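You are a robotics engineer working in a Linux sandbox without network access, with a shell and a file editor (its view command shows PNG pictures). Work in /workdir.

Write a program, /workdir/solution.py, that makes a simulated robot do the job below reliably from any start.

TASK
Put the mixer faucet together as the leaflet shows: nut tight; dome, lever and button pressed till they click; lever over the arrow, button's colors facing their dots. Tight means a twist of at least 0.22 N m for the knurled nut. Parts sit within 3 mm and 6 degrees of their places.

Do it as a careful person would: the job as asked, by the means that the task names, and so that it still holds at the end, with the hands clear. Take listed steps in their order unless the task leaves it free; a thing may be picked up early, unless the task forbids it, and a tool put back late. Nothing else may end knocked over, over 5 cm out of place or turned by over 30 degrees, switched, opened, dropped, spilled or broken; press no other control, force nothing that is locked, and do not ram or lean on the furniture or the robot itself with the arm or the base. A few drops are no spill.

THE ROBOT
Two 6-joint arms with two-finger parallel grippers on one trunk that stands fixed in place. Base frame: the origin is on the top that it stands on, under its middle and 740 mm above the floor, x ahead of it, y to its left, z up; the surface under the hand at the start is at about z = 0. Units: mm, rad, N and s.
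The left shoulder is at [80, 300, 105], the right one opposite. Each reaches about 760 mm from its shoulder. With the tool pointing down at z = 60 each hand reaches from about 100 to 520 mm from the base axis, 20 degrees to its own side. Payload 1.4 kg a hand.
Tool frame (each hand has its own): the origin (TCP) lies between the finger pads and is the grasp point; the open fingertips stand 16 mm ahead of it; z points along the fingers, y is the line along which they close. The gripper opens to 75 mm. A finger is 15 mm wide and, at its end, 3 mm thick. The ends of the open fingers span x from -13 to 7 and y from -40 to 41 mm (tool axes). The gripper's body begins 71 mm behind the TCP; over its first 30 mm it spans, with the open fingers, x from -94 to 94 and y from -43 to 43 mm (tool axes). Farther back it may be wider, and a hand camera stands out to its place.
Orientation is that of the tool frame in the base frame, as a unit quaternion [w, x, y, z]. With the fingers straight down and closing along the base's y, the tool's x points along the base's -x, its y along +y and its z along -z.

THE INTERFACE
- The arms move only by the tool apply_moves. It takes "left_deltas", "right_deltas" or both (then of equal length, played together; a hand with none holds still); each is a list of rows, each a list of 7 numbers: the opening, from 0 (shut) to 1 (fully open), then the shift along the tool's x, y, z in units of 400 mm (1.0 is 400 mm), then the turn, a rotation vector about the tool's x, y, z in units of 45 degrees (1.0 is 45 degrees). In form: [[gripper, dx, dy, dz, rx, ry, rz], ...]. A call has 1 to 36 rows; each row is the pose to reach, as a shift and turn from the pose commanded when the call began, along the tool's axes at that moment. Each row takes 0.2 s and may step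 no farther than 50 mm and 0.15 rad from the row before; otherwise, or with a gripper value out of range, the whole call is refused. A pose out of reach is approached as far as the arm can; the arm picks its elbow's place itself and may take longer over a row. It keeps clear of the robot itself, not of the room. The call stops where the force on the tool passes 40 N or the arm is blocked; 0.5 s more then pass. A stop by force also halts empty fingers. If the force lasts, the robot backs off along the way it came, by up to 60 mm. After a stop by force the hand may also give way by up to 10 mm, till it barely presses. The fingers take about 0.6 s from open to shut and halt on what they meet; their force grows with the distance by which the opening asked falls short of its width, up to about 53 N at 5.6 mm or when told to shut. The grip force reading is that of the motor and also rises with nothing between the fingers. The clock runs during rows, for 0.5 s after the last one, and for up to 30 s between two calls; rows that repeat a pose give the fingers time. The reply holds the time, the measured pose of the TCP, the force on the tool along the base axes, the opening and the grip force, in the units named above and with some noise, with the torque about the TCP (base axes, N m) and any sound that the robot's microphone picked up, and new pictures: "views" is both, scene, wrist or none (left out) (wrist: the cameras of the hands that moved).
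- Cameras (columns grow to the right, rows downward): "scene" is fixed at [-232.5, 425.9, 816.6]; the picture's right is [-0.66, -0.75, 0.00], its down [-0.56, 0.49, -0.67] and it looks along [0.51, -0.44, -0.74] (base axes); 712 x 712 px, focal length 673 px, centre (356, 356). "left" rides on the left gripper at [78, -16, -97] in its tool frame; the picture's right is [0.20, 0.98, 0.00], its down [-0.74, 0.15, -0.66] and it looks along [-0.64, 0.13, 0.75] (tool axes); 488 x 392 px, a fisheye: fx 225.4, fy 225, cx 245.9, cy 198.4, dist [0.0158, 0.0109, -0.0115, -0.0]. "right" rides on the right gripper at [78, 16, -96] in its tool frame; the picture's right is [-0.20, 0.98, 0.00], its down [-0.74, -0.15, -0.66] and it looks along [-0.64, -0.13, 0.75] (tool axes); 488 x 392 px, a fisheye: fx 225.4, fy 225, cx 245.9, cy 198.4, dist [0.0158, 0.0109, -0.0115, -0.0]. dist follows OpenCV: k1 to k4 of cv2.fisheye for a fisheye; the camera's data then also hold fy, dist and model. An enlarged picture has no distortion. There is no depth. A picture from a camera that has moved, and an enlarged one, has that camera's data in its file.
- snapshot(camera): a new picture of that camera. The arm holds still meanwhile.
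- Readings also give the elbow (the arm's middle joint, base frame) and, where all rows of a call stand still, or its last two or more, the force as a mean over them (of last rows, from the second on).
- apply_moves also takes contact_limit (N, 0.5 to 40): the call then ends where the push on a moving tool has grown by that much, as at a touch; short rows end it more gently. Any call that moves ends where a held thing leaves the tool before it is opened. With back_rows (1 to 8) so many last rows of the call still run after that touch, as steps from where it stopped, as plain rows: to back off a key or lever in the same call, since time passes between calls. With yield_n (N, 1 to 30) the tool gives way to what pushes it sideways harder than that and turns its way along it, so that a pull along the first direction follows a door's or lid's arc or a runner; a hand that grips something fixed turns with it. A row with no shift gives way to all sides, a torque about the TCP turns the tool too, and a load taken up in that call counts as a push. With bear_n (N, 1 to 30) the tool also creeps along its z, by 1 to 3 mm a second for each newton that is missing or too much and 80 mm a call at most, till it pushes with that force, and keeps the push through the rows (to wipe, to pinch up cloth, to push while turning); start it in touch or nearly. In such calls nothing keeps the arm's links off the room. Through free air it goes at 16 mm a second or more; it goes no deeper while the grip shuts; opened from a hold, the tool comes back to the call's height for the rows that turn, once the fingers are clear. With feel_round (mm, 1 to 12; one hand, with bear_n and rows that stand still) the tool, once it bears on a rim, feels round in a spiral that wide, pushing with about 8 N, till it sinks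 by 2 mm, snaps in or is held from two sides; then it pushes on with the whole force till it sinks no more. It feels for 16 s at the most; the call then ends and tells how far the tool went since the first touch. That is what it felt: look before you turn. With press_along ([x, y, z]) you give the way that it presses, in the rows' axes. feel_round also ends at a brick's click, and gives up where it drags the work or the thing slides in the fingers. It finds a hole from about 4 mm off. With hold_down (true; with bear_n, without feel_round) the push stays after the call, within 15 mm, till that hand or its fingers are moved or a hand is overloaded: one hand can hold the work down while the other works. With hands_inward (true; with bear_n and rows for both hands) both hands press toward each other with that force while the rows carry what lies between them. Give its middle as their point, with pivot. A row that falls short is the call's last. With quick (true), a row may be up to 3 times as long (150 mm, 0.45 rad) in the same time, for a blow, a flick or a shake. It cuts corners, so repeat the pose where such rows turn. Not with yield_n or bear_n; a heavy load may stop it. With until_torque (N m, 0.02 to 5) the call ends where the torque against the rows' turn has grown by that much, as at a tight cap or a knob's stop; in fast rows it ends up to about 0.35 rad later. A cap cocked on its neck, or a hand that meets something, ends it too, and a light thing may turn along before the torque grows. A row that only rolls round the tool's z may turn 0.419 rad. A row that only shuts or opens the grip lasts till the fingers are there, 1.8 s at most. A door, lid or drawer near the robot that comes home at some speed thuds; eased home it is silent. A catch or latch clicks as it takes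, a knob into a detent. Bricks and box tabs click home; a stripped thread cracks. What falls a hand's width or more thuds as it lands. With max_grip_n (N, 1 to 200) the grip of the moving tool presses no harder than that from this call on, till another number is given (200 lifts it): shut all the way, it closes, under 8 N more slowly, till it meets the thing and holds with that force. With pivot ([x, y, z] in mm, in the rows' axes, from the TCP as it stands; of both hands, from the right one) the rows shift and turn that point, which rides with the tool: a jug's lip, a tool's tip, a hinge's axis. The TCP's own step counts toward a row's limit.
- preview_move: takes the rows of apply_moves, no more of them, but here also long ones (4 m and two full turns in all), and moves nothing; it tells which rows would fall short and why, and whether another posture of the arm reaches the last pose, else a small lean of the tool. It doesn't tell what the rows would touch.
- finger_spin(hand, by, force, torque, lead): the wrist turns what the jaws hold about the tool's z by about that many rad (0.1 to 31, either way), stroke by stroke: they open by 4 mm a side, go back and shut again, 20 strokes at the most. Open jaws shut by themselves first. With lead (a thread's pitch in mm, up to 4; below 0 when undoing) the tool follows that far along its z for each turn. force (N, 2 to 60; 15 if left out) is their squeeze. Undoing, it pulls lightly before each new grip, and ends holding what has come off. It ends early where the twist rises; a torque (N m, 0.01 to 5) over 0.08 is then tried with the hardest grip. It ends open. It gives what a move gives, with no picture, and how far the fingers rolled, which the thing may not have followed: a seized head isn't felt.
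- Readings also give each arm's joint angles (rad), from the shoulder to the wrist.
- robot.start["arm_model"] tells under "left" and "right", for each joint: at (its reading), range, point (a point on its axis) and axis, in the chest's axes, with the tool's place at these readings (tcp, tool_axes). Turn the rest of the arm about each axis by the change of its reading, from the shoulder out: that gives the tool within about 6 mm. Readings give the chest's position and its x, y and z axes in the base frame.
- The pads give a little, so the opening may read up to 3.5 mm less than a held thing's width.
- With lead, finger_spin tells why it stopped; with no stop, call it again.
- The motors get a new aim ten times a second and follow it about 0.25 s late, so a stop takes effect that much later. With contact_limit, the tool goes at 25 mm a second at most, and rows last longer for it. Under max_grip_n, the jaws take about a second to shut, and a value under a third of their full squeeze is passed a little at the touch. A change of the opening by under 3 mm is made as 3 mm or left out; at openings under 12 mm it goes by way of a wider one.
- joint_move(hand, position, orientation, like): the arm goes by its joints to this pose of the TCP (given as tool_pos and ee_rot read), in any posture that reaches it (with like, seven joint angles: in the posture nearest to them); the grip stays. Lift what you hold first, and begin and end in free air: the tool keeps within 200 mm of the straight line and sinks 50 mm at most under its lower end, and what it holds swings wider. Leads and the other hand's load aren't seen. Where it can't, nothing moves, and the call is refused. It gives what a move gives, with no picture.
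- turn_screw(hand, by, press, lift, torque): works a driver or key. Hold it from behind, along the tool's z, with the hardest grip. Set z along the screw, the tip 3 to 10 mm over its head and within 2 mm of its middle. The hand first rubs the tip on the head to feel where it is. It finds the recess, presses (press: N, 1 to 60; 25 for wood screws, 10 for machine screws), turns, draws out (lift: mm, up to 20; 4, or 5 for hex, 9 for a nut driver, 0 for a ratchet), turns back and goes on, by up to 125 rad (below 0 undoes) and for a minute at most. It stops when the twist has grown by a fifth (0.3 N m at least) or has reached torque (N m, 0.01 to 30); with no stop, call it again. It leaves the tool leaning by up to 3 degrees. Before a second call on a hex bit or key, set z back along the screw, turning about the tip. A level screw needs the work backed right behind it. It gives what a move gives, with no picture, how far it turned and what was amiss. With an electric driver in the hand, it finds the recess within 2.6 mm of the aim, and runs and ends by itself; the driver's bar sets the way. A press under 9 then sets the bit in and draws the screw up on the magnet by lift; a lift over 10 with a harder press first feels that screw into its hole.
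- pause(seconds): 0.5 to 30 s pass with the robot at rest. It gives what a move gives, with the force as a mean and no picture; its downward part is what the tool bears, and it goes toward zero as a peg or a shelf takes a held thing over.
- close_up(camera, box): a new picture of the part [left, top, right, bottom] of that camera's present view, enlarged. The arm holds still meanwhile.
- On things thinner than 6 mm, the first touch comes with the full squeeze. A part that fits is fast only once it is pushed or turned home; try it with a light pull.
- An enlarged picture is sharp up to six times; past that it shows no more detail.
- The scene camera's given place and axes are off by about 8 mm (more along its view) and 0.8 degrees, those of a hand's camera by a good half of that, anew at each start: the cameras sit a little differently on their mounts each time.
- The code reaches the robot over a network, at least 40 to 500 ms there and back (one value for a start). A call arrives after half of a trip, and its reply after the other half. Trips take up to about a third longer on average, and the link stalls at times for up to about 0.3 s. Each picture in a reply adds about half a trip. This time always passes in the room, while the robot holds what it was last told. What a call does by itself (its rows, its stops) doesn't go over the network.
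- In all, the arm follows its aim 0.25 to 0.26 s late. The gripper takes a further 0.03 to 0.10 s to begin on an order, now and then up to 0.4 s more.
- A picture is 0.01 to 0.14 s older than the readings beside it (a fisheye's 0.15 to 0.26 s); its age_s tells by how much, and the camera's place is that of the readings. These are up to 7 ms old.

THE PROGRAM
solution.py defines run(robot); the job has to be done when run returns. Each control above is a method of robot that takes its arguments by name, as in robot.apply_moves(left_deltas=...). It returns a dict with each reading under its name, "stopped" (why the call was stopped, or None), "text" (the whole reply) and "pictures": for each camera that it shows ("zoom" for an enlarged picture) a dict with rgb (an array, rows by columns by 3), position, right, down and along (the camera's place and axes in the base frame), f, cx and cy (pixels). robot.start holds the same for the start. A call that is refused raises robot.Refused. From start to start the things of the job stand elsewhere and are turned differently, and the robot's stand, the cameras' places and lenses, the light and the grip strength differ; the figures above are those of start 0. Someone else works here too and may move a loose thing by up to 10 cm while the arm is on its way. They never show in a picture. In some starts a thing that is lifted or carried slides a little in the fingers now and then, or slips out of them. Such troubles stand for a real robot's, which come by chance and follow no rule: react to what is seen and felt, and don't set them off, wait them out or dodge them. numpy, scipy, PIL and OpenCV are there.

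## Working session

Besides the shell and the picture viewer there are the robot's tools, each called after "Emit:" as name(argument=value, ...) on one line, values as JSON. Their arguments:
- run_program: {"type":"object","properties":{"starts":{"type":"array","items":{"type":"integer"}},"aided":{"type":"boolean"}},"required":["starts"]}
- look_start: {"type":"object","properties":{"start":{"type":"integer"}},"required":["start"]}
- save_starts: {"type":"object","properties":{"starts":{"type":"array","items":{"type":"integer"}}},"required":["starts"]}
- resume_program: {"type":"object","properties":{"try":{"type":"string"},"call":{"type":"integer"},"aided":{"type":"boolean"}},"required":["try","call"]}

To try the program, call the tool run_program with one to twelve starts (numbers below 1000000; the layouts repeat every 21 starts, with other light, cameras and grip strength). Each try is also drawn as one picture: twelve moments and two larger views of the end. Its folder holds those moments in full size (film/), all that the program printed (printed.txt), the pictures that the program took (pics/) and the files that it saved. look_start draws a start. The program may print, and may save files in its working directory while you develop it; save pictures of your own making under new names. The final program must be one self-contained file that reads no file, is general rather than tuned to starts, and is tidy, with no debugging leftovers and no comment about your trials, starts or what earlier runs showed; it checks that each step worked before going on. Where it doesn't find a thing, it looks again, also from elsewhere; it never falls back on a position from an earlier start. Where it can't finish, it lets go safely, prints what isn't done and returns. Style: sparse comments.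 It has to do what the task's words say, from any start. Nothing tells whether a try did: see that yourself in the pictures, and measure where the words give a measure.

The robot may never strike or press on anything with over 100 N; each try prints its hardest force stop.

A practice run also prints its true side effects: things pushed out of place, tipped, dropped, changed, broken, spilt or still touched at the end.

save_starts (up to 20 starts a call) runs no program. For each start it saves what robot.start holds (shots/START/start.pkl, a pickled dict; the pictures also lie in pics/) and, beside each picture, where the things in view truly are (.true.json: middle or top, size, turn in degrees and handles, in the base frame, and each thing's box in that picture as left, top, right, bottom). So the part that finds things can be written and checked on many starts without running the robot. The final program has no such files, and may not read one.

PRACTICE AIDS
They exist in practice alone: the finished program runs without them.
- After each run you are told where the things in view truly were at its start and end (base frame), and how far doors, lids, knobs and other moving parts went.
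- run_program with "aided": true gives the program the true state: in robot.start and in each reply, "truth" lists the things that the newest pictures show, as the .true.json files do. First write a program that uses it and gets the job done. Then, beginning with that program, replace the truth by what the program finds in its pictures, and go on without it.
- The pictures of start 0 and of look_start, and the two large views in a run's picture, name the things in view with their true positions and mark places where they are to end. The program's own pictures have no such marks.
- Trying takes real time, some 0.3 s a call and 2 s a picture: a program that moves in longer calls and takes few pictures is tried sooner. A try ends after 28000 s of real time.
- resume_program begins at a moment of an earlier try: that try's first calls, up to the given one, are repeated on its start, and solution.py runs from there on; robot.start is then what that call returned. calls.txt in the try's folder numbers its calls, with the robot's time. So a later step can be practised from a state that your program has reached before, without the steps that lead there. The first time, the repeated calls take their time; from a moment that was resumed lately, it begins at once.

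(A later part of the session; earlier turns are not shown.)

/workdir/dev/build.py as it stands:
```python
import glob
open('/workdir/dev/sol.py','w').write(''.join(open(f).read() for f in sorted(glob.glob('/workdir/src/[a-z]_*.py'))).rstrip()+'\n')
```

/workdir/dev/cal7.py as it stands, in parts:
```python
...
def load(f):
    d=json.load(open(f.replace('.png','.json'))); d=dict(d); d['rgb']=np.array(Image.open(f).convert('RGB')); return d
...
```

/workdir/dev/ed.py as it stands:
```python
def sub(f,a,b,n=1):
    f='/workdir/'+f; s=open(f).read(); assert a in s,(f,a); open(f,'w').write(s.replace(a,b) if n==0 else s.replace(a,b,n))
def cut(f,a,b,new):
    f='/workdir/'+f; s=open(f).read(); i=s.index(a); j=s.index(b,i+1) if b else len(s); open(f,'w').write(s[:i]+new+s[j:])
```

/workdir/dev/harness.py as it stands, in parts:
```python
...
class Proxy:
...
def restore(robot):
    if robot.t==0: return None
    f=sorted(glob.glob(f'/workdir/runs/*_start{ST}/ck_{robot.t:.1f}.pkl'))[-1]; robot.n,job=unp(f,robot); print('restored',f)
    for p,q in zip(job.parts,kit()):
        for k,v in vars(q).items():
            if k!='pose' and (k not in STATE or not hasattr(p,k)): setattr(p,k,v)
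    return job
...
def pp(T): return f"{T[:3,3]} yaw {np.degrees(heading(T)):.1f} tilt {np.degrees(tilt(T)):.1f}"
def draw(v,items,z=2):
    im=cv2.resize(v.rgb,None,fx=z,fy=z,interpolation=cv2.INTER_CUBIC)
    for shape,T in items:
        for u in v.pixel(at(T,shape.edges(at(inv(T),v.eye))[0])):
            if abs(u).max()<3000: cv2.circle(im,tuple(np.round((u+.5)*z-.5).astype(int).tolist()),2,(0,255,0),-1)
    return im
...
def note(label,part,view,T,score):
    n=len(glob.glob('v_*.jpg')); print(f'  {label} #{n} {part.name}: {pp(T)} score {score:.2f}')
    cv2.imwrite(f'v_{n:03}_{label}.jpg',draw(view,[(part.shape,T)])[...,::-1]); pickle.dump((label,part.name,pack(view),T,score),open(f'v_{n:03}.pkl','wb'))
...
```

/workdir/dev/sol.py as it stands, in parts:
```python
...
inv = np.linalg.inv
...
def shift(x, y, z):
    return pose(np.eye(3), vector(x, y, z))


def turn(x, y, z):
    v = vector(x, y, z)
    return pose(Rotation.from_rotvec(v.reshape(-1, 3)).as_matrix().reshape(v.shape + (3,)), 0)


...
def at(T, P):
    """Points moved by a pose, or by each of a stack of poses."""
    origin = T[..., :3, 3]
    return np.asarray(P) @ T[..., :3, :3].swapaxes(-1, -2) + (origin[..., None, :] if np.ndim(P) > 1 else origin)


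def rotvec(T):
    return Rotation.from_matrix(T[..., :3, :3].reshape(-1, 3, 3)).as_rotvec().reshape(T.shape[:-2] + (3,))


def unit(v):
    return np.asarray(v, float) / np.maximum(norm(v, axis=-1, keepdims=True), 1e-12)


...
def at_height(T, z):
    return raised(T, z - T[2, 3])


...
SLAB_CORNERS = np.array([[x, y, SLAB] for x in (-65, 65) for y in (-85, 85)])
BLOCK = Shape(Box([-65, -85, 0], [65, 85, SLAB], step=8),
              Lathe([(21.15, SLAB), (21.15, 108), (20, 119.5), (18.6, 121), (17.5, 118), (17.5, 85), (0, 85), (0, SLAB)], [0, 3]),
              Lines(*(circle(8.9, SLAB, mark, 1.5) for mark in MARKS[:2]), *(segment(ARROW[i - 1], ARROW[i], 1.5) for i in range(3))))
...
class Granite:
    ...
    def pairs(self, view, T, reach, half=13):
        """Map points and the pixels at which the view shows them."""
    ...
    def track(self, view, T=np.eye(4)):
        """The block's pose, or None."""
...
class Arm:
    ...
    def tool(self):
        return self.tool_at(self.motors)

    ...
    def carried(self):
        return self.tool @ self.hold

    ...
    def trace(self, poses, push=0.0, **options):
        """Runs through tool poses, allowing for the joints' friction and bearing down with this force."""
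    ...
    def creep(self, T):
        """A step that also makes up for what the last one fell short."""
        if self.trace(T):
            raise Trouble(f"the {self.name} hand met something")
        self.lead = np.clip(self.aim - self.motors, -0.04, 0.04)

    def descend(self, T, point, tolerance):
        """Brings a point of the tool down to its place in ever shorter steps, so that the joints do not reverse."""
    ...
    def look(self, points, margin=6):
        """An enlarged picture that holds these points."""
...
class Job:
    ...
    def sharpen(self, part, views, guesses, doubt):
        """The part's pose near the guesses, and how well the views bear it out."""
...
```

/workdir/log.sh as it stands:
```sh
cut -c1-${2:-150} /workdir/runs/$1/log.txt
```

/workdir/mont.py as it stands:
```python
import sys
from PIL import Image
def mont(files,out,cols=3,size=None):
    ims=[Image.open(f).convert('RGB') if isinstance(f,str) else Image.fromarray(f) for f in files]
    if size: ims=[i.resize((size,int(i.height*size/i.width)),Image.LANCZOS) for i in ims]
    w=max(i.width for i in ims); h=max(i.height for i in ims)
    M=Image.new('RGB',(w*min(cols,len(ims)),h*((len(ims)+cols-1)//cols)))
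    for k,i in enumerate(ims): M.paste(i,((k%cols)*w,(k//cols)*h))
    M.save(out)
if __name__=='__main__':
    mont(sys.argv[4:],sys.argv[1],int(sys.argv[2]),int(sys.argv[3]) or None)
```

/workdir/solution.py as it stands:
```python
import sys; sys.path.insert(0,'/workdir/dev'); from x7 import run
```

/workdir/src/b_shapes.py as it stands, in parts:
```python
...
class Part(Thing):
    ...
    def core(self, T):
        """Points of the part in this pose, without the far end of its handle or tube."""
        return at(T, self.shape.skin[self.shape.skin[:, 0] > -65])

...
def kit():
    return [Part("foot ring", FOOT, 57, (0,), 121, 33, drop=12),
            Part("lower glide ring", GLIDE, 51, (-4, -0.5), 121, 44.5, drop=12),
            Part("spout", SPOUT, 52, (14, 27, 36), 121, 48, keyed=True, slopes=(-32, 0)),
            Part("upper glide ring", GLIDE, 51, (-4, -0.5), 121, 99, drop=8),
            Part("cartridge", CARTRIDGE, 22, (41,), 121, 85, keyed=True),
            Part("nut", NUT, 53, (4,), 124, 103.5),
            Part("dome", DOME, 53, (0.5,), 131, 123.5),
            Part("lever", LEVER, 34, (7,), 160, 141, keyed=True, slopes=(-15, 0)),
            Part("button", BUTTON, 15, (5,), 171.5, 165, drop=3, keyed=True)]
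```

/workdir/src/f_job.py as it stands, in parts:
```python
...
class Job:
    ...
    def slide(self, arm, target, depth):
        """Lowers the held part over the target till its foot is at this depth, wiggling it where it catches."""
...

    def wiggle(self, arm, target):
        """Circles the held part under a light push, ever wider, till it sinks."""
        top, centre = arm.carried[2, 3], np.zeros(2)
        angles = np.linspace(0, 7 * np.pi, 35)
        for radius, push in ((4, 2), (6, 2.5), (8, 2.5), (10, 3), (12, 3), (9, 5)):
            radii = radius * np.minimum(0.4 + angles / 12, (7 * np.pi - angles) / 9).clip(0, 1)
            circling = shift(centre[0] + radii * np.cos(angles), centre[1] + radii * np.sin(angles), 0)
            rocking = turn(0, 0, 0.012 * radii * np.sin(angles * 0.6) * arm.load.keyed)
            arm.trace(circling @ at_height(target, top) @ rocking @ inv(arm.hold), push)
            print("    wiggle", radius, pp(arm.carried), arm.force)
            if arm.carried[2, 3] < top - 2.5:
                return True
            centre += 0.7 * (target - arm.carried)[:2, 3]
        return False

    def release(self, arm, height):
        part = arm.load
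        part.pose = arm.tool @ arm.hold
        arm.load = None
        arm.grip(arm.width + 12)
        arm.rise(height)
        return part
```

```bash
cd /workdir; ./log.sh 025_start0 200
```

```text
restored /workdir/runs/023_start0/ck_606.5.pkl
dome right 1.2 [  0.    0.  123.5] yaw 90.0 tilt 0.0 lean 22.0
  pre #0 dome: [  51.09 -387.02    3.24] yaw -2.0 tilt 0.4 score 0.72
  pre #1 dome: [  50.97 -387.05    3.2 ] yaw -2.0 tilt 0.1 score 0.70
  pre #2 dome: [  51.45 -385.81    3.12] yaw -2.0 tilt 0.3 score 0.84
  grasp miss [ 0.69 -0.44  0.76] width 52.8 [-0.3 -0.5  2.2]
   slip 0.8275061475235453 0.830883709797837 [ 0.06 -0.03 -0.02] [ 0.01 -0.1   0.01]
  hand #3 dome: [  2.23   0.1  174.16] yaw 89.1 tilt 0.7 score 0.83
   moved in hand [ 1.15  0.22 -0.07] [-0.55 -0.1  -0.  ]
  block [ -0.67   1.25 121.16]
== CKPT call 339 t=637.0 real=24 wait=20 pics=5 hover dome
  settle [-0.16  0.28  0.54] [ -0.83   1.53 134.54] yaw 90.2 tilt 0.2 F [1.  0.1 0.3] w 52.8
    slide 128.5 [ -0.85   1.71 130.36] yaw 90.2 tilt 0.4 [1.3 1.6 2.2]
    slide 124.7 [ -0.68   1.61 130.29] yaw 90.2 tilt 1.3 [ 0.9 -0.1  5.7]
    wiggle 4 [ -1.67   2.05 129.91] yaw 90.4 tilt 0.5 [0.6 0.1 2.1]
    wiggle 6 [ -1.49   1.45 129.9 ] yaw 90.2 tilt 0.7 [-0.7 -0.6  2.6]
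    wiggle 8 [ -1.35   1.18 129.86] yaw 90.3 tilt 0.4 [-1.4  0.2  2.5]
    wiggle 10 [ -0.6    1.53 129.77] yaw 90.6 tilt 0.5 [-0.4 -0.5  2.8]
    wiggle 12 [ -0.52  -0.92 124.7 ] yaw 90.7 tilt 0.6 [0.3 0.3 2.1]
  slid True [ -0.52  -0.92 124.7 ] yaw 90.7 tilt 0.6 F [0.3 0.3 2.1] w 52.8
== CKPT call 355 t=687.7 real=92 wait=88 pics=5 slid dome
  push 3 [ -0.15  -1.28 124.42] yaw 90.7 tilt 0.6 F [ 0.5 -0.2  2.9] w 52.8
  push 6 [ -1.26  -0.56 124.02] yaw 90.9 tilt 0.7 F [0.5 0.2 6.1] w 52.8
  push 9 [ -1.37  -0.68 123.53] yaw 90.9 tilt 0.8 F [0.4 1.1 9.5] w 52.8
  push 12 [ -1.93  -0.74 122.99] yaw 90.9 tilt 0.6 F [ 0.1  0.6 11.7] w 52.8
  push 16 [ -2.48  -0.37 122.11] yaw 91.1 tilt 0.7 F [-0.1  0.  14.8] w 52.8
  push 20 [ -3.57  -0.69 121.44] yaw 91.1 tilt 0.9 F [ 0.2  0.4 17. ] w 52.8
   [362] heard: snap
  push 25 [ -3.87  -2.48 119.31] yaw 91.1 tilt 1.5 F [-1.6  0.2 21.2] w 52.8
  push 30 [ -5.64  -2.88 114.19] yaw 91.2 tilt 2.4 F [ 0.3  0.5 24.1] w 52.8
  relaxed [ -0.47  -1.02 123.25] yaw 90.8 tilt 0.4 F [-0.5  0.2  0. ] w 52.8
  seat #4 dome: [  0.67  -0.31 124.43] yaw 90.8 tilt 0.4 score 0.80
  truth [('dome cover', [315.0, -13.0, 134.0], 1.0, 0)]
== CKPT call 367 t=702.5 real=113 wait=107 pics=6 done dome
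lever right 3.3 [ -95.   -120.      4.39] yaw -40.0 tilt 15.0 lean 15.0
  pre #5 lever: [-101.3  -387.07    2.51] yaw 160.2 tilt 11.4 score 0.71
  pre #6 lever: [-100.37 -386.81    1.96] yaw 160.4 tilt 11.0 score 0.72
  pre #7 lever: [ -99.71 -386.4     2.05] yaw 160.2 tilt 10.9 score 0.79
  grasp miss [-0.51  0.19  0.54] width 33.1 [-0.8  0.1  1.6]
   slip 0.815559447517596 0.8131796399682181 [-0.43 -0.16 -0.33] [-0.07  0.02  0.01]
  hand #8 lever: [-100.57 -120.78   70.47] yaw -42.0 tilt 13.8 score 0.81
   moved in hand [-3.11 -0.88 -1.2 ] [ 0.03  0.59 -1.31]
  put [ -95.13 -119.57    4.61] yaw -40.0 tilt 15.1 F [ 0.8 -0.6  0.5] w 33.1
lever left 1.1 [  0.   0. 141.] yaw 0.0 tilt 0.0 lean 29.0
  pre #9 lever: [ -94.09 -117.4     2.34] yaw -39.7 tilt 13.9 score 0.77
  pre #10 lever: [ -94.28 -117.6     2.67] yaw -39.5 tilt 13.9 score 0.74
  pre #11 lever: [ -92.83 -119.24    2.45] yaw -39.8 tilt 14.5 score 0.64
  grasp miss [-0.55  0.37 -1.09] width 33.1 [-1.5  0.1  0.7]
   slip 0.6643707265922563 0.646827570346126 [-0.47  0.1   0.13] [-0.01  0.12 -0.01]
  hand #12 lever: [ -2.14  -0.14 171.72] yaw -1.2 tilt 1.9 score 0.65
   moved in hand [-0.36 -0.48  0.05] [-0.13  0.54 -0.77]
  block [  1.79   1.41 121.  ]
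== CKPT call 405 t=776.4 real=170 wait=154 pics=15 hover lever
  settle [ 0.22  0.51 -0.15] [  1.98   1.92 162.85] yaw 0.4 tilt 0.3 F [ 1.6 -1.4  0.8] w 33.1
    slide 156.9 [  2.26   0.38 157.42] yaw 0.3 tilt 0.2 [ 1.  -1.5 -0.5]
    slide 148.4 [  2.53   0.82 149.4 ] yaw 0.4 tilt 0.3 [ 0.7 -2.2 -0.1]
    slide 142.0 [  1.85   0.31 143.7 ] yaw 0.0 tilt 0.6 [ 1.2 -2.3  2.2]
  slid True [  1.85   0.31 143.7 ] yaw 0.0 tilt 0.6 F [ 1.2 -2.3  2.2] w 33.1
== CKPT call 415 t=787.2 real=179 wait=164 pics=15 slid lever
  push 3 [  1.83   0.69 143.21] yaw 0.1 tilt 0.7 F [ 0.2 -1.4  3.3] w 33.1
  push 6 [  1.57   0.64 142.62] yaw -0.1 tilt 0.9 F [ 0.3 -1.2  5.6] w 33.1
  push 9 [  1.62   1.12 142.21] yaw 0.0 tilt 0.6 F [ 0.6 -1.9  8.2] w 33.1
  push 12 [  0.8    0.75 141.69] yaw -0.1 tilt 0.5 F [-0.2 -1.8  9.3] w 33.1
  push 16 [  0.09   2.06 140.57] yaw -0.2 tilt 0.2 F [-0.2  1.3 11.6] w 33.1
  push 20 [ -0.43   2.35 139.85] yaw -0.2 tilt 0.1 F [ 0.3 -0.1 16.4] w 33.1
   [422] heard: snap
  push 25 [ -0.81   3.94 136.43] yaw -0.2 tilt 0.6 F [ 1.1 -1.4 20.4] w 33.1
  push 30 [ -1.53   3.67 133.07] yaw -0.2 tilt 1.2 F [ 2.2 -1.1 23.1] w 33.1
  relaxed [  3.02   0.47 142.33] yaw 0.1 tilt 0.9 F [-0.3 -0.1 -3.7] w 33.1
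  seat #13 lever: [  0.82  -0.88 143.06] yaw 2.0 tilt 0.5 score 0.68
  truth [('faucet lever', [277.0, -13.0, 159.0], -90.0, 0)]
== CKPT call 427 t=803.5 real=202 wait=186 pics=16 done lever
```

```bash
cd /workdir/dev; python3 - <<'EOF'
from ed import *
cut('src/f_job.py','    def wiggle(self','    def release(','''    def wiggle(self, arm, target):
        """Rubs the held part to and fro in a star under a light push, till it sinks."""
        top, lag, bias = arm.carried[2, 3], 4.0, np.zeros(2)
        for k in range(36):
            here = (arm.carried - target)[:2, 3]
            goal = min(1.8 + 0.12 * k, 4.5) * np.array([np.cos(2.7 * k), np.sin(2.7 * k)])
            way = unit(goal - here)
            aims = np.linspace(here + 0.7 * lag * way, goal + lag * way, 4) + bias
            rocking = np.linspace(0, (-1) ** k * min(0.03 + 0.008 * k, 0.2), 4) * arm.load.keyed
            arm.trace(shift(*aims.T, 0) @ at_height(target, top) @ turn(0, 0, rocking) @ inv(arm.hold), 2 + k / 18)
            print("    wiggle", k, goal, round(lag, 1), bias, pp(arm.carried), arm.force)
            if arm.carried[2, 3] < top - 2.5:
                return True
            short = goal - (arm.carried - target)[:2, 3]
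            lag, bias = np.clip(lag + 0.6 * short @ way, 1, 14), np.clip(bias + 0.3 * short, -6, 6)
        return False

''')
sub('src/b_shapes.py','(0.5,), 131, 123.5)','(0.5,), 131, 124.5)')
sub('src/b_shapes.py','(7,), 160, 141,','(7,), 160, 143.5,')
sub('src/b_shapes.py','(5,), 171.5, 165, drop=3,','(8,), 174, 167,')
EOF
python3 build.py; cat > x4.py <<'EOF'
from harness import *
def held(arm): return pp(arm.tool@arm.hold)+f' F {arm.force} w {arm.width}'
def run(robot):
    robot=Proxy(robot); job=restore(robot); arm,target=job.arm,job.target; part=arm.load; sol.note=lambda *a:None
    goal=lambda z,d=(0,0): shift(*d,0)@at_height(target,z)@inv(arm.hold)
    for d in ((0,0),(2,0),(0,1),(-2,0),(0,-3),(0,-1.5)):
        print('---',part.name,d); m=arm.descend(goal(part.entry+3,d),arm.hold[:3,3],0.8); print('  settle',held(arm))
        t=robot.t; ok=job.slide(arm,shift(*d,0)@target,part.seat); print('  slid',ok,held(arm),round(robot.t-t,1),'s')
        arm.trace([goal(z,arm.carried[:2,3]) for z in np.linspace(arm.carried[2,3],part.entry+14,6)]); arm.creep(goal(part.entry+14,d)); print('  up',held(arm))
EOF
echo "import sys; sys.path.insert(0,'/workdir/dev'); from x4 import run" > ../solution.py; grep -n " 637.0" ../runs/025_start0/calls.txt
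```

```text
338:338 637.0 s apply_moves
```

Emit:
resume_program(try="025_start0", call=338, aided=true)

```text
start 0: the program ran to its end; ended at 791 s after 107 calls; force stops 0; side effects: faucet dome is still touched; picture: runs/026_start0/film.png
truly, at the start (base frame, mm): foot ring middle [277.0, 218.0, 10.0], turned -98.0 degrees; glide ring middle [275.0, 394.0, 15.0], turned -94.0 degrees; glide ring middle [269.0, 307.0, 15.0], turned -94.0 degrees; swivel spout middle [354.0, 316.0, 57.0], turned 176.0 degrees; valve cartridge middle [352.0, -236.0, 42.0], turned -66.0 degrees; knurled nut middle [370.0, -310.0, 18.0], turned -92.0 degrees; dome cover middle [367.0, -398.0, 13.0], turned -92.0 degrees; faucet lever middle [253.0, -414.0, 11.0], turned 70.0 degrees; hot and cold button middle [299.0, -345.0, 11.0], turned -63.0 degrees; parts tray middle [311.0, 304.0, 37.0], turned -94.0 degrees; parts tray middle [328.0, -309.0, 11.0], turned -92.0 degrees; faucet block middle [315.0, -13.0, 61.0], turned -90.0 degrees; leaflet middle [572.0, -23.0, 133.0], turned -80.0 degrees
truly, at the end (base frame, mm): foot ring middle [316.0, -13.0, 38.0], turned -105.0 degrees; glide ring middle [315.0, -14.0, 46.0], turned -105.0 degrees; glide ring middle [315.0, -13.0, 102.0], turned -168.0 degrees; swivel spout middle [261.0, 15.0, 100.0], turned -117.0 degrees; valve cartridge middle [313.0, -13.0, 123.0], turned -90.0 degrees; knurled nut middle [315.0, -13.0, 118.0], turned -59.0 degrees; dome cover middle [315.0, -12.0, 158.0], turned 0.0 degrees; faucet lever middle [253.0, -414.0, 11.0], turned 70.0 degrees; hot and cold button middle [299.0, -345.0, 11.0], turned -63.0 degrees; faucet block middle [315.0, -13.0, 61.0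], turned -90.0 degrees; leaflet middle [572.0, -23.0, 133.0], turned -80.0 degrees; parts tray middle [311.0, 304.0, 37.0], turned -94.0 degrees; parts tray middle [328.0, -309.0, 11.0], turned -92.0 degrees
```

```bash
cd /workdir; ./log.sh 026_start0 200
```

```text
restored /workdir/runs/025_start0/ck_637.0.pkl
--- dome (0, 0)
  settle [ -1.38   1.47 133.41] yaw 90.4 tilt 0.3 F [1.5 1.7 0.5] w 52.8
    slide 127.4 [ -0.76   1.43 130.66] yaw 90.3 tilt 0.9 [0.6 2.3 1.8]
    slide 123.5 [ -1.14   1.82 130.34] yaw 90.4 tilt 1.0 [0.1 0.  6.2]
    wiggle 0 [1.8 0. ] 4.0 [0. 0.] [  0.23   0.49 129.96] yaw 90.2 tilt 0.6 [-3.2 -0.5  1.2]
    wiggle 1 [-1.74  0.82] 4.4 [0.27 0.23] [ -2.82   2.97 129.93] yaw 90.4 tilt 0.7 [ 0.1 -0.6  2. ]
    wiggle 2 [ 1.29 -1.58] 3.9 [ 0.39 -0.04] [ -0.45   0.55 129.99] yaw 90.3 tilt 0.7 [-0.8 -0.1  1.5]
    wiggle 3 [-0.53  2.09] 4.7 [ 0.71 -0.31] [ -2.27   2.61 129.72] yaw 90.3 tilt 0.0 [-0.5 -1.8  0.2]
    wiggle 4 [-0.44 -2.24] 5.0 [ 1.04 -0.09] [ -0.75   0.51 130.33] yaw 90.3 tilt 0.9 [-0.2  1.7  4.5]
    wiggle 5 [1.43 1.93] 5.8 [ 0.93 -0.54] [ -1.66   2.32 129.98] yaw 90.5 tilt 1.1 [-1.2 -1.9  0.9]
    wiggle 6 [-2.22 -1.19] 6.9 [ 1.65 -0.28] [ -1.41   1.12 130.51] yaw 90.3 tilt 1.7 [1.4 2.5 4.5]
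    wiggle 7 [2.64 0.13] 7.9 [ 1.21 -0.6 ] [  0.64   0.31 129.88] yaw 90.4 tilt 1.1 [-1.5 -0.6  1.6]
    wiggle 8 [-2.55  1.05] 8.8 [ 1.6  -0.28] [ -2.42   3.32 130.1 ] yaw 90.2 tilt 1.3 [2.5 0.  3.4]
    wiggle 9 [ 1.94 -2.13] 8.9 [ 1.36 -0.59] [  0.3    0.24 130.64] yaw 90.7 tilt 2.1 [-1.2  2.   3.7]
    wiggle 10 [-0.88  2.87] 9.8 [ 1.65 -0.93] [ -2.05   3.9  129.55] yaw 90.1 tilt 1.1 [ 0.4 -2.6  1.5]
    wiggle 11 [-0.45 -3.09] 9.8 [ 1.8  -0.86] [ -0.13   0.28 130.66] yaw 90.8 tilt 1.8 [-1.7  2.9  3.8]
    wiggle 12 [1.79 2.7 ] 11.0 [ 1.5 -1.5] [ -1.08   3.19 129.64] yaw 90.4 tilt 1.5 [-1.9 -3.1  1.1]
    wiggle 13 [-2.88 -1.73] 11.8 [ 2.17 -1.27] [ -2.39  -1.71 129.8 ] yaw 90.5 tilt 1.8 [2.5 2.4 1.9]
    wiggle 14 [3.46 0.35] 11.6 [ 1.82 -0.91] [  0.9   -1.53 125.18] yaw 90.5 tilt 2.6 [-3.  -2.1  1.1]
  slid True [  0.9   -1.53 125.18] yaw 90.5 tilt 2.6 F [-3.  -2.1  1.1] w 52.8 26.8 s
  up [ -0.97   0.03 138.22] yaw 90.6 tilt 0.5 F [ 0.1  0.3 -0.3] w 52.8
--- dome (2, 0)
  settle [  1.47   1.13 134.46] yaw 90.1 tilt 0.1 F [1.  1.2 0.9] w 52.8
    slide 128.5 [  0.91   0.91 130.4 ] yaw 90.1 tilt 0.3 [0.7 0.  1.7]
    slide 123.5 [  1.59   0.62 130.13] yaw 90.0 tilt 0.7 [0.5 0.  5.2]
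    wiggle 0 [1.8 0. ] 4.0 [0. 0.] [  2.29  -0.26 129.73] yaw 89.9 tilt 0.1 [-1.8 -1.8 -0.2]
    wiggle 1 [-1.74  0.82] 4.8 [0.25 0.45] [  0.09   1.65 130.47] yaw 90.0 tilt 0.6 [1.5 0.3 2.1]
    wiggle 2 [ 1.29 -1.58] 5.2 [0.1  0.58] [  1.81  -0.45 129.86] yaw 89.7 tilt 0.4 [0.  0.5 2.3]
    wiggle 3 [-0.53  2.09] 5.5 [0.35 0.61] [ -0.74   2.58 129.8 ] yaw 89.9 tilt 0.5 [-0.5 -1.4 -0.3]
    wiggle 4 [-0.44 -2.24] 5.7 [0.81 0.84] [  1.06   0.49 130.16] yaw 90.0 tilt 0.7 [0.1 2.  3.3]
    wiggle 5 [1.43 1.93] 6.5 [0.76 0.39] [  0.52   2.56 129.88] yaw 90.0 tilt 1.0 [-0.9 -2.2  1.3]
    wiggle 6 [-2.22 -1.19] 7.5 [1.43 0.58] [  0.13   0.53 130.44] yaw 90.0 tilt 1.4 [2.2 3.1 2.7]
    wiggle 7 [2.64 0.13] 8.1 [1.12 0.44] [  4.24  -0.18 129.58] yaw 89.9 tilt 1.1 [-2.9 -0.1 -1.1]
    wiggle 8 [-2.55  1.05] 8.1 [1.04 0.9 ] [ -0.83   3.16 130.4 ] yaw 89.6 tilt 1.4 [2.2 0.3 3.2]
    wiggle 9 [ 1.94 -2.13] 8.1 [0.92 0.65] [  5.85  -3.81 129.77] yaw 90.1 tilt 0.2 [-0.2  1.4  1.2]
    wiggle 10 [-0.88  2.87] 5.8 [0.14 1.52] [ -1.29   4.03 129.89] yaw 89.7 tilt 1.0 [ 0.1 -2.2  0.7]
    wiggle 11 [-0.45 -3.09] 5.2 [0.66 1.55] [  0.65   1.4  130.07] yaw 90.3 tilt 0.8 [0.7 2.2 3.2]
    wiggle 12 [1.79 2.7 ] 7.1 [0.73 0.58] [  0.59   3.3  129.87] yaw 90.2 tilt 1.0 [-2.  -2.  -0.1]
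    wiggle 13 [-2.88 -1.73] 8.4 [1.49 0.77] [ -0.56   0.81 130.7 ] yaw 90.1 tilt 1.6 [2.5 2.6 2.9]
    wiggle 14 [3.46 0.35] 9.4 [1.19 0.38] [  5.76   0.16 129.42] yaw 90.2 tilt 1.2 [-1.7 -1.6  0.5]
    wiggle 15 [-3.39  1.2 ] 9.0 [0.9  0.81] [ -2.27   5.03 130.21] yaw 89.7 tilt 1.3 [1.7 0.3 3.6]
    wiggle 16 [ 2.64 -2.62] 8.4 [0.96 0.04] [  5.    -5.   129.75] yaw 90.2 tilt 1.1 [-1.1 -1.4  0.7]
    wiggle 17 [-1.31  3.61] 6.4 [0.65 1.13] [ -1.21   2.98 129.38] yaw 89.8 tilt 1.0 [-0.3 -2.1  0. ]
    wiggle 18 [-0.37 -3.94] 7.1 [1.02 1.69] [  0.81   0.48 130.25] yaw 90.3 tilt 1.0 [1.  2.4 3.5]
    wiggle 19 [2.08 3.51] 8.9 [1.07 0.74] [  1.     2.99 129.21] yaw 90.1 tilt 1.7 [-2.4 -2.2  1.1]
    wiggle 20 [-3.48 -2.35] 10.6 [1.79 1.27] [ -1.64  -1.1  125.66] yaw 90.0 tilt 1.1 [2.2 2.5 0.4]
  slid True [ -1.64  -1.1  125.66] yaw 90.0 tilt 1.1 F [2.2 2.5 0.4] w 52.8 36.2 s
  up [  0.94   0.6  146.78] yaw 89.8 tilt 0.8 F [-0.5 -2.2 -1.5] w 52.8
--- dome (0, 1)
  settle [ -0.37   2.43 130.29] yaw 90.2 tilt 0.3 F [0.6 0.7 1.5] w 52.8
    slide 124.3 [ -0.61   2.64 130.05] yaw 90.2 tilt 0.8 [1.5 1.1 3.7]
    wiggle 0 [1.8 0. ] 4.0 [0. 0.] [  0.58   1.05 129.93] yaw 90.2 tilt 0.1 [-1.2  0.   0. ]
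    wiggle 1 [-1.74  0.82] 4.2 [0.16 0.36] [ -2.92   4.07 129.86] yaw 90.3 tilt 0.5 [1.3 0.5 1.7]
    wiggle 2 [ 1.29 -1.58] 3.6 [0.32 0.06] [ -0.86   2.09 130.23] yaw 90.4 tilt 0.3 [-0.9  1.8  3.2]
    wiggle 3 [-0.53  2.09] 4.8 [ 0.76 -0.37] [ -3.01   4.38 129.7 ] yaw 90.4 tilt 0.3 [-0.2 -2.3  0. ]
    wiggle 4 [-0.44 -2.24] 4.6 [ 1.31 -0.38] [ -1.24   1.85 130.35] yaw 90.7 tilt 0.8 [0.  1.3 2.5]
    wiggle 5 [1.43 1.93] 5.7 [ 1.35 -0.93] [ -1.77   3.73 130.23] yaw 90.7 tilt 0.5 [-0.5 -0.6  0.8]
    wiggle 6 [-2.22 -1.19] 6.8 [ 2.1 -0.8] [ -2.56   0.9  130.49] yaw 90.6 tilt 1.5 [1.9 1.8 3.1]
    wiggle 7 [2.64 0.13] 6.8 [ 2.01 -0.75] [  1.09   1.54 129.92] yaw 90.4 tilt 0.7 [-2.7 -1.6 -0.3]
    wiggle 8 [-2.55  1.05] 7.5 [ 2.27 -0.5 ] [ -2.18   4.54 130.11] yaw 90.3 tilt 1.2 [ 1.3 -0.6  1.7]
    wiggle 9 [ 1.94 -2.13] 7.8 [ 1.96 -0.87] [  3.28  -4.19 129.8 ] yaw 90.5 tilt 1.0 [0.9 1.7 1.9]
    wiggle 10 [-0.88  2.87] 5.0 [1.35 0.42] [ -2.17   0.91 125.15] yaw 90.1 tilt 1.3 [ 0.2 -2.1  0. ]
  slid True [ -2.17   0.91 125.15] yaw 90.1 tilt 1.3 F [ 0.2 -2.1  0. ] w 52.8 19.3 s
  up [ -1.84   2.02 143.24] yaw 90.2 tilt 0.6 F [-1.2 -0.6 -0.2] w 52.8
--- dome (-2, 0)
  settle [ -2.84   1.77 134.25] yaw 90.3 tilt 0.2 F [0.2 0.7 1.1] w 52.8
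    slide 128.3 [ -2.33   0.43 130.25] yaw 90.0 tilt 0.2 [-0.8  1.6  4.4]
    slide 123.5 [ -2.54   0.64 129.65] yaw 90.2 tilt 1.1 [-0.5  0.6  5.6]
    wiggle 0 [1.8 0. ] 4.0 [0. 0.] [ -2.41   0.33 129.76] yaw 90.2 tilt 0.5 [-3.1 -1.   1.5]
    wiggle 1 [-1.74  0.82] 5.1 [0.46 0.28] [ -4.46   2.49 129.86] yaw 90.1 tilt 0.6 [ 0.4 -0.1  3.6]
    wiggle 2 [ 1.29 -1.58] 4.9 [0.48 0.15] [ -2.13  -0.02 130.06] yaw 90.3 tilt 1.1 [-0.1  1.8  5.9]
    wiggle 3 [-0.53  2.09] 5.3 [0.7  0.06] [ -3.77   2.45 129.7 ] yaw 90.2 tilt 0.5 [-1.4 -2.7  1.6]
    wiggle 4 [-0.44 -2.24] 5.7 [0.87 0.32] [ -2.26  -0.05 129.99] yaw 90.5 tilt 1.3 [-0.8  1.8  5.3]
    wiggle 5 [1.43 1.93] 6.2 [0.62 0.04] [ -3.28   2.08 130.  ] yaw 90.4 tilt 0.9 [-1.7 -2.8  2.1]
    wiggle 6 [-2.22 -1.19] 7.2 [1.23 0.37] [ -2.9    0.73 130.09] yaw 90.4 tilt 1.8 [1.8 1.9 4.8]
    wiggle 7 [2.64 0.13] 8.2 [0.63 0.17] [ -0.52   0.07 129.77] yaw 90.4 tilt 1.0 [-2.7 -1.   3.1]
    wiggle 8 [-2.55  1.05] 8.7 [0.78 0.56] [ -3.51   3.3  129.49] yaw 90.0 tilt 1.3 [2.4 0.4 5.1]
    wiggle 9 [ 1.94 -2.13] 9.4 [0.26 0.26] [ -0.6   -0.09 130.25] yaw 90.7 tilt 2.0 [-1.5  2.5  4.5]
    wiggle 10 [-0.88  2.87] 9.7 [0.22 0.02] [ -3.2    3.5  129.32] yaw 90.0 tilt 1.1 [-0.4 -2.5  2.2]
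    wiggle 11 [-0.45 -3.09] 10.1 [0.11 0.21] [ -1.22  -0.47 130.49] yaw 90.7 tilt 2.4 [-0.5  3.8  3.6]
    wiggle 12 [1.79 2.7 ] 11.0 [-0.46 -0.2 ] [ -2.16   2.45 129.31] yaw 90.0 tilt 0.8 [-2.  -2.6  2.8]
    wiggle 13 [-2.88 -1.73] 11.9 [-0.07  0.25] [ -4.07  -0.23 129.53] yaw 90.1 tilt 2.8 [2.  2.3 4.2]
    wiggle 14 [3.46 0.35] 12.7 [-0.51  0.17] [  1.25  -1.89 124.57] yaw 90.3 tilt 1.9 [-3.5 -1.4  1.6]
  slid True [  1.25  -1.89 124.57] yaw 90.3 tilt 1.9 F [-3.5 -1.4  1.6] w 52.8 26.8 s
  up [ -0.56  -0.98 140.18] yaw 90.5 tilt 0.4 F [-0.2  0.2 -0.6] w 52.8
--- dome (0, -3)
  settle [ -0.97  -1.51 133.76] yaw 90.2 tilt 0.2 F [1.7 1.5 0.6] w 52.8
    slide 127.8 [ -0.78  -1.28 127.69] yaw 90.1 tilt 0.1 [1.1 2.5 1. ]
    slide 123.5 [ -0.29  -1.47 125.15] yaw 90.1 tilt 0.5 [1.3 1.2 0.7]
  slid True [ -0.29  -1.47 125.15] yaw 90.1 tilt 0.5 F [1.3 1.2 0.7] w 52.8 2.8 s
  up [ -2.36  -2.37 141.06] yaw 90.2 tilt 0.4 F [ 1.2 -0.5 -0.9] w 52.8
--- dome (0, -1.5)
  settle [ -1.09   0.27 131.92] yaw 90.2 tilt 0.3 F [1.6 2.4 0.8] w 52.8
    slide 125.9 [ -0.6   -0.58 125.95] yaw 90.1 tilt 0.5 [ 1.3  1.8 -0.3]
  slid True [ -0.6   -0.58 125.95] yaw 90.1 tilt 0.5 F [ 1.3  1.8 -0.3] w 52.8 1.4 s
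  up [  0.02  -0.16 147.4 ] yaw 90.1 tilt 1.2 F [-0.4 -1.  -1.4] w 52.8
```

```bash
cd /workdir/dev; cat > x8.py <<'EOF'
from harness import *
def run(robot):
    robot=Proxy(robot); job=restore(robot); arm,target=job.arm,job.target; part=arm.load; h0=arm.hold
    goal=lambda z,d=(0,0): shift(*d,0)@at_height(target,z)@inv(h0)
    for z,d in ((None,0),(160,(0,0)),(140,(0,0)),(135,(0,0)),(140,(3,-3)),(140,(-3,3)),(140,(3,3)),(140,(-3,-3)),(170,(0,0))):
        if z: arm.creep(goal(z,d)); arm.creep(goal(z,d))
        robot.pause(seconds=1)
        v=arm.look(part.core(arm.carried),16); T,sc=job.sharpen(part,[v],arm.carried,[.04]*3+[1.2]*3); note('hand',part,v,T,sc)
        v=arm.look(SLAB_CORNERS,0); B=job.granite.track(v); 
        print(z,d,'hold',(T-arm.tool@h0)[:3,3],'block',at(B,[0,0,33]),at(B,[0,0,121]),np.degrees(rotvec(B)),len(job.granite.pairs(v,B,6)[0]),'carried',(arm.tool@h0)[:3,3],[t['centre'] for t in robot.truth if 'dome' in t['name']])
    cv2.imwrite('b.png',draw(v,[(BLOCK,B)])[...,::-1])
EOF
echo "import sys; sys.path.insert(0,'/workdir/dev'); from x8 import run" > ../solution.py
```

```text
(no output)
```

Emit:
resume_program(try="025_start0", call=338, aided=true)

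```text
start 0: the program ran to its end; ended at 679 s after 43 calls; force stops 0; side effects: faucet dome is still touched; picture: runs/027_start0/film.png
truly, at the start (base frame, mm): foot ring middle [277.0, 218.0, 10.0], turned -98.0 degrees; glide ring middle [275.0, 394.0, 15.0], turned -94.0 degrees; glide ring middle [269.0, 307.0, 15.0], turned -94.0 degrees; swivel spout middle [354.0, 316.0, 57.0], turned 176.0 degrees; valve cartridge middle [352.0, -236.0, 42.0], turned -66.0 degrees; knurled nut middle [370.0, -310.0, 18.0], turned -92.0 degrees; dome cover middle [367.0, -398.0, 13.0], turned -92.0 degrees; faucet lever middle [253.0, -414.0, 11.0], turned 70.0 degrees; hot and cold button middle [299.0, -345.0, 11.0], turned -63.0 degrees; parts tray middle [311.0, 304.0, 37.0], turned -94.0 degrees; parts tray middle [328.0, -309.0, 11.0], turned -92.0 degrees; faucet block middle [315.0, -13.0, 61.0], turned -90.0 degrees; leaflet middle [572.0, -23.0, 133.0], turned -80.0 degrees
truly, at the end (base frame, mm): foot ring middle [316.0, -13.0, 38.0], turned -105.0 degrees; glide ring middle [315.0, -14.0, 46.0], turned -105.0 degrees; glide ring middle [315.0, -13.0, 101.0], turned -166.0 degrees; swivel spout middle [260.0, 13.0, 100.0], turned -115.0 degrees; valve cartridge middle [313.0, -13.0, 123.0], turned -90.0 degrees; knurled nut middle [315.0, -13.0, 118.0], turned -59.0 degrees; dome cover middle [316.0, -11.0, 181.0], turned 0.0 degrees; faucet lever middle [253.0, -414.0, 11.0], turned 70.0 degrees; hot and cold button middle [299.0, -345.0, 11.0], turned -63.0 degrees; faucet block middle [315.0, -13.0, 61.0], turned -90.0 degrees; parts tray middle [311.0, 304.0, 37.0], turned -94.0 degrees; leaflet middle [572.0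, -23.0, 133.0], turned -80.0 degrees; parts tray middle [328.0, -309.0, 11.0], turned -92.0 degrees
```

```bash
cd /workdir; ./log.sh 027_start0 200; python3 mont.py /tmp/m.png 3 600 runs/027_start0/v_000_hand.jpg runs/027_start0/v_003_hand.jpg runs/027_start0/b.png
```

```text
restored /workdir/runs/025_start0/ck_637.0.pkl
  hand #0 dome: [  1.77   0.26 173.9 ] yaw 89.2 tilt 0.6 score 0.82
None 0 hold [0.04 0.03 0.  ] block [-0.98  1.58 32.93] [ -0.96   1.35 120.93] [0.15 0.01 0.23] 169 carried [  1.73   0.22 173.9 ] [[317.0, -14.0, 184.0]]
  hand #1 dome: [ -1.72   2.12 159.77] yaw 90.8 tilt 0.6 score 0.88
160 (0, 0) hold [-0.07  0.03  0.01] block [-0.74  1.11 32.93] [ -0.67   0.87 120.93] [0.15 0.05 0.15] 167 carried [ -1.65   2.09 159.76] [[314.0, -12.0, 170.0]]
  hand #2 dome: [ -0.46   3.42 140.99] yaw 90.5 tilt 0.6 score 0.89
140 (0, 0) hold [-0.28 -0.2   0.17] block [-0.51  0.62 32.67] [ -0.48   0.52 120.67] [0.07 0.02 0.05] 167 carried [ -0.18   3.61 140.82] [[315.0, -10.0, 151.0]]
  hand #3 dome: [ -0.28   2.05 134.88] yaw 89.9 tilt 0.1 score 0.87
135 (0, 0) hold [-0.15 -0.11  0.14] block [-0.78  0.72 32.8 ] [ -0.76   0.6  120.8 ] [0.07 0.01 0.16] 168 carried [ -0.12   2.15 134.74] [[315.0, -12.0, 145.0]]
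  hand #4 dome: [  3.33  -0.75 141.27] yaw 90.7 tilt 0.5 score 0.89
140 (3, -3) hold [-0.13 -0.03  0.02] block [ 0.73 -0.4  32.43] [  0.85  -0.56 120.43] [ 0.1   0.07 -0.09] 167 carried [  3.46  -0.72 141.25] [[317.0, -13.0, 152.0]]
  hand #5 dome: [ -3.64   6.02 142.19] yaw 90.2 tilt 0.6 score 0.85
140 (-3, 3) hold [-0.14 -0.25  0.14] block [-1.    0.76 32.29] [ -0.91   0.74 120.29] [0.01 0.06 0.12] 167 carried [ -3.51   6.27 142.05] [[312.0, -8.0, 152.0]]
  hand #6 dome: [  1.75   5.86 138.5 ] yaw 90.2 tilt 0.6 score 0.89
140 (3, 3) hold [-0.19 -0.1   0.1 ] block [ 0.79 -0.77 32.34] [  0.78  -0.81 120.34] [ 0.03 -0.01 -0.14] 167 carried [  1.94   5.96 138.4 ] [[316.0, -6.0, 149.0]]
  hand #7 dome: [ -2.66  -2.18 141.36] yaw 90.1 tilt 0.2 score 0.88
140 (-3, -3) hold [-0.22 -0.04  0.11] block [ 0.6  -0.58 32.75] [  0.66  -0.7  120.75] [ 0.08  0.04 -0.13] 168 carried [ -2.44  -2.15 141.25] [[312.0, -15.0, 151.0]]
  hand #8 dome: [  1.41   2.46 171.2 ] yaw 90.3 tilt 0.2 score 0.84
170 (0, 0) hold [ 0.04  0.09 -0.05] block [ 0.19 -0.12 32.54] [  0.38  -0.22 120.54] [ 0.06  0.12 -0.04] 167 carried [  1.37   2.36 171.25] [[316.0, -11.0, 181.0]]
```

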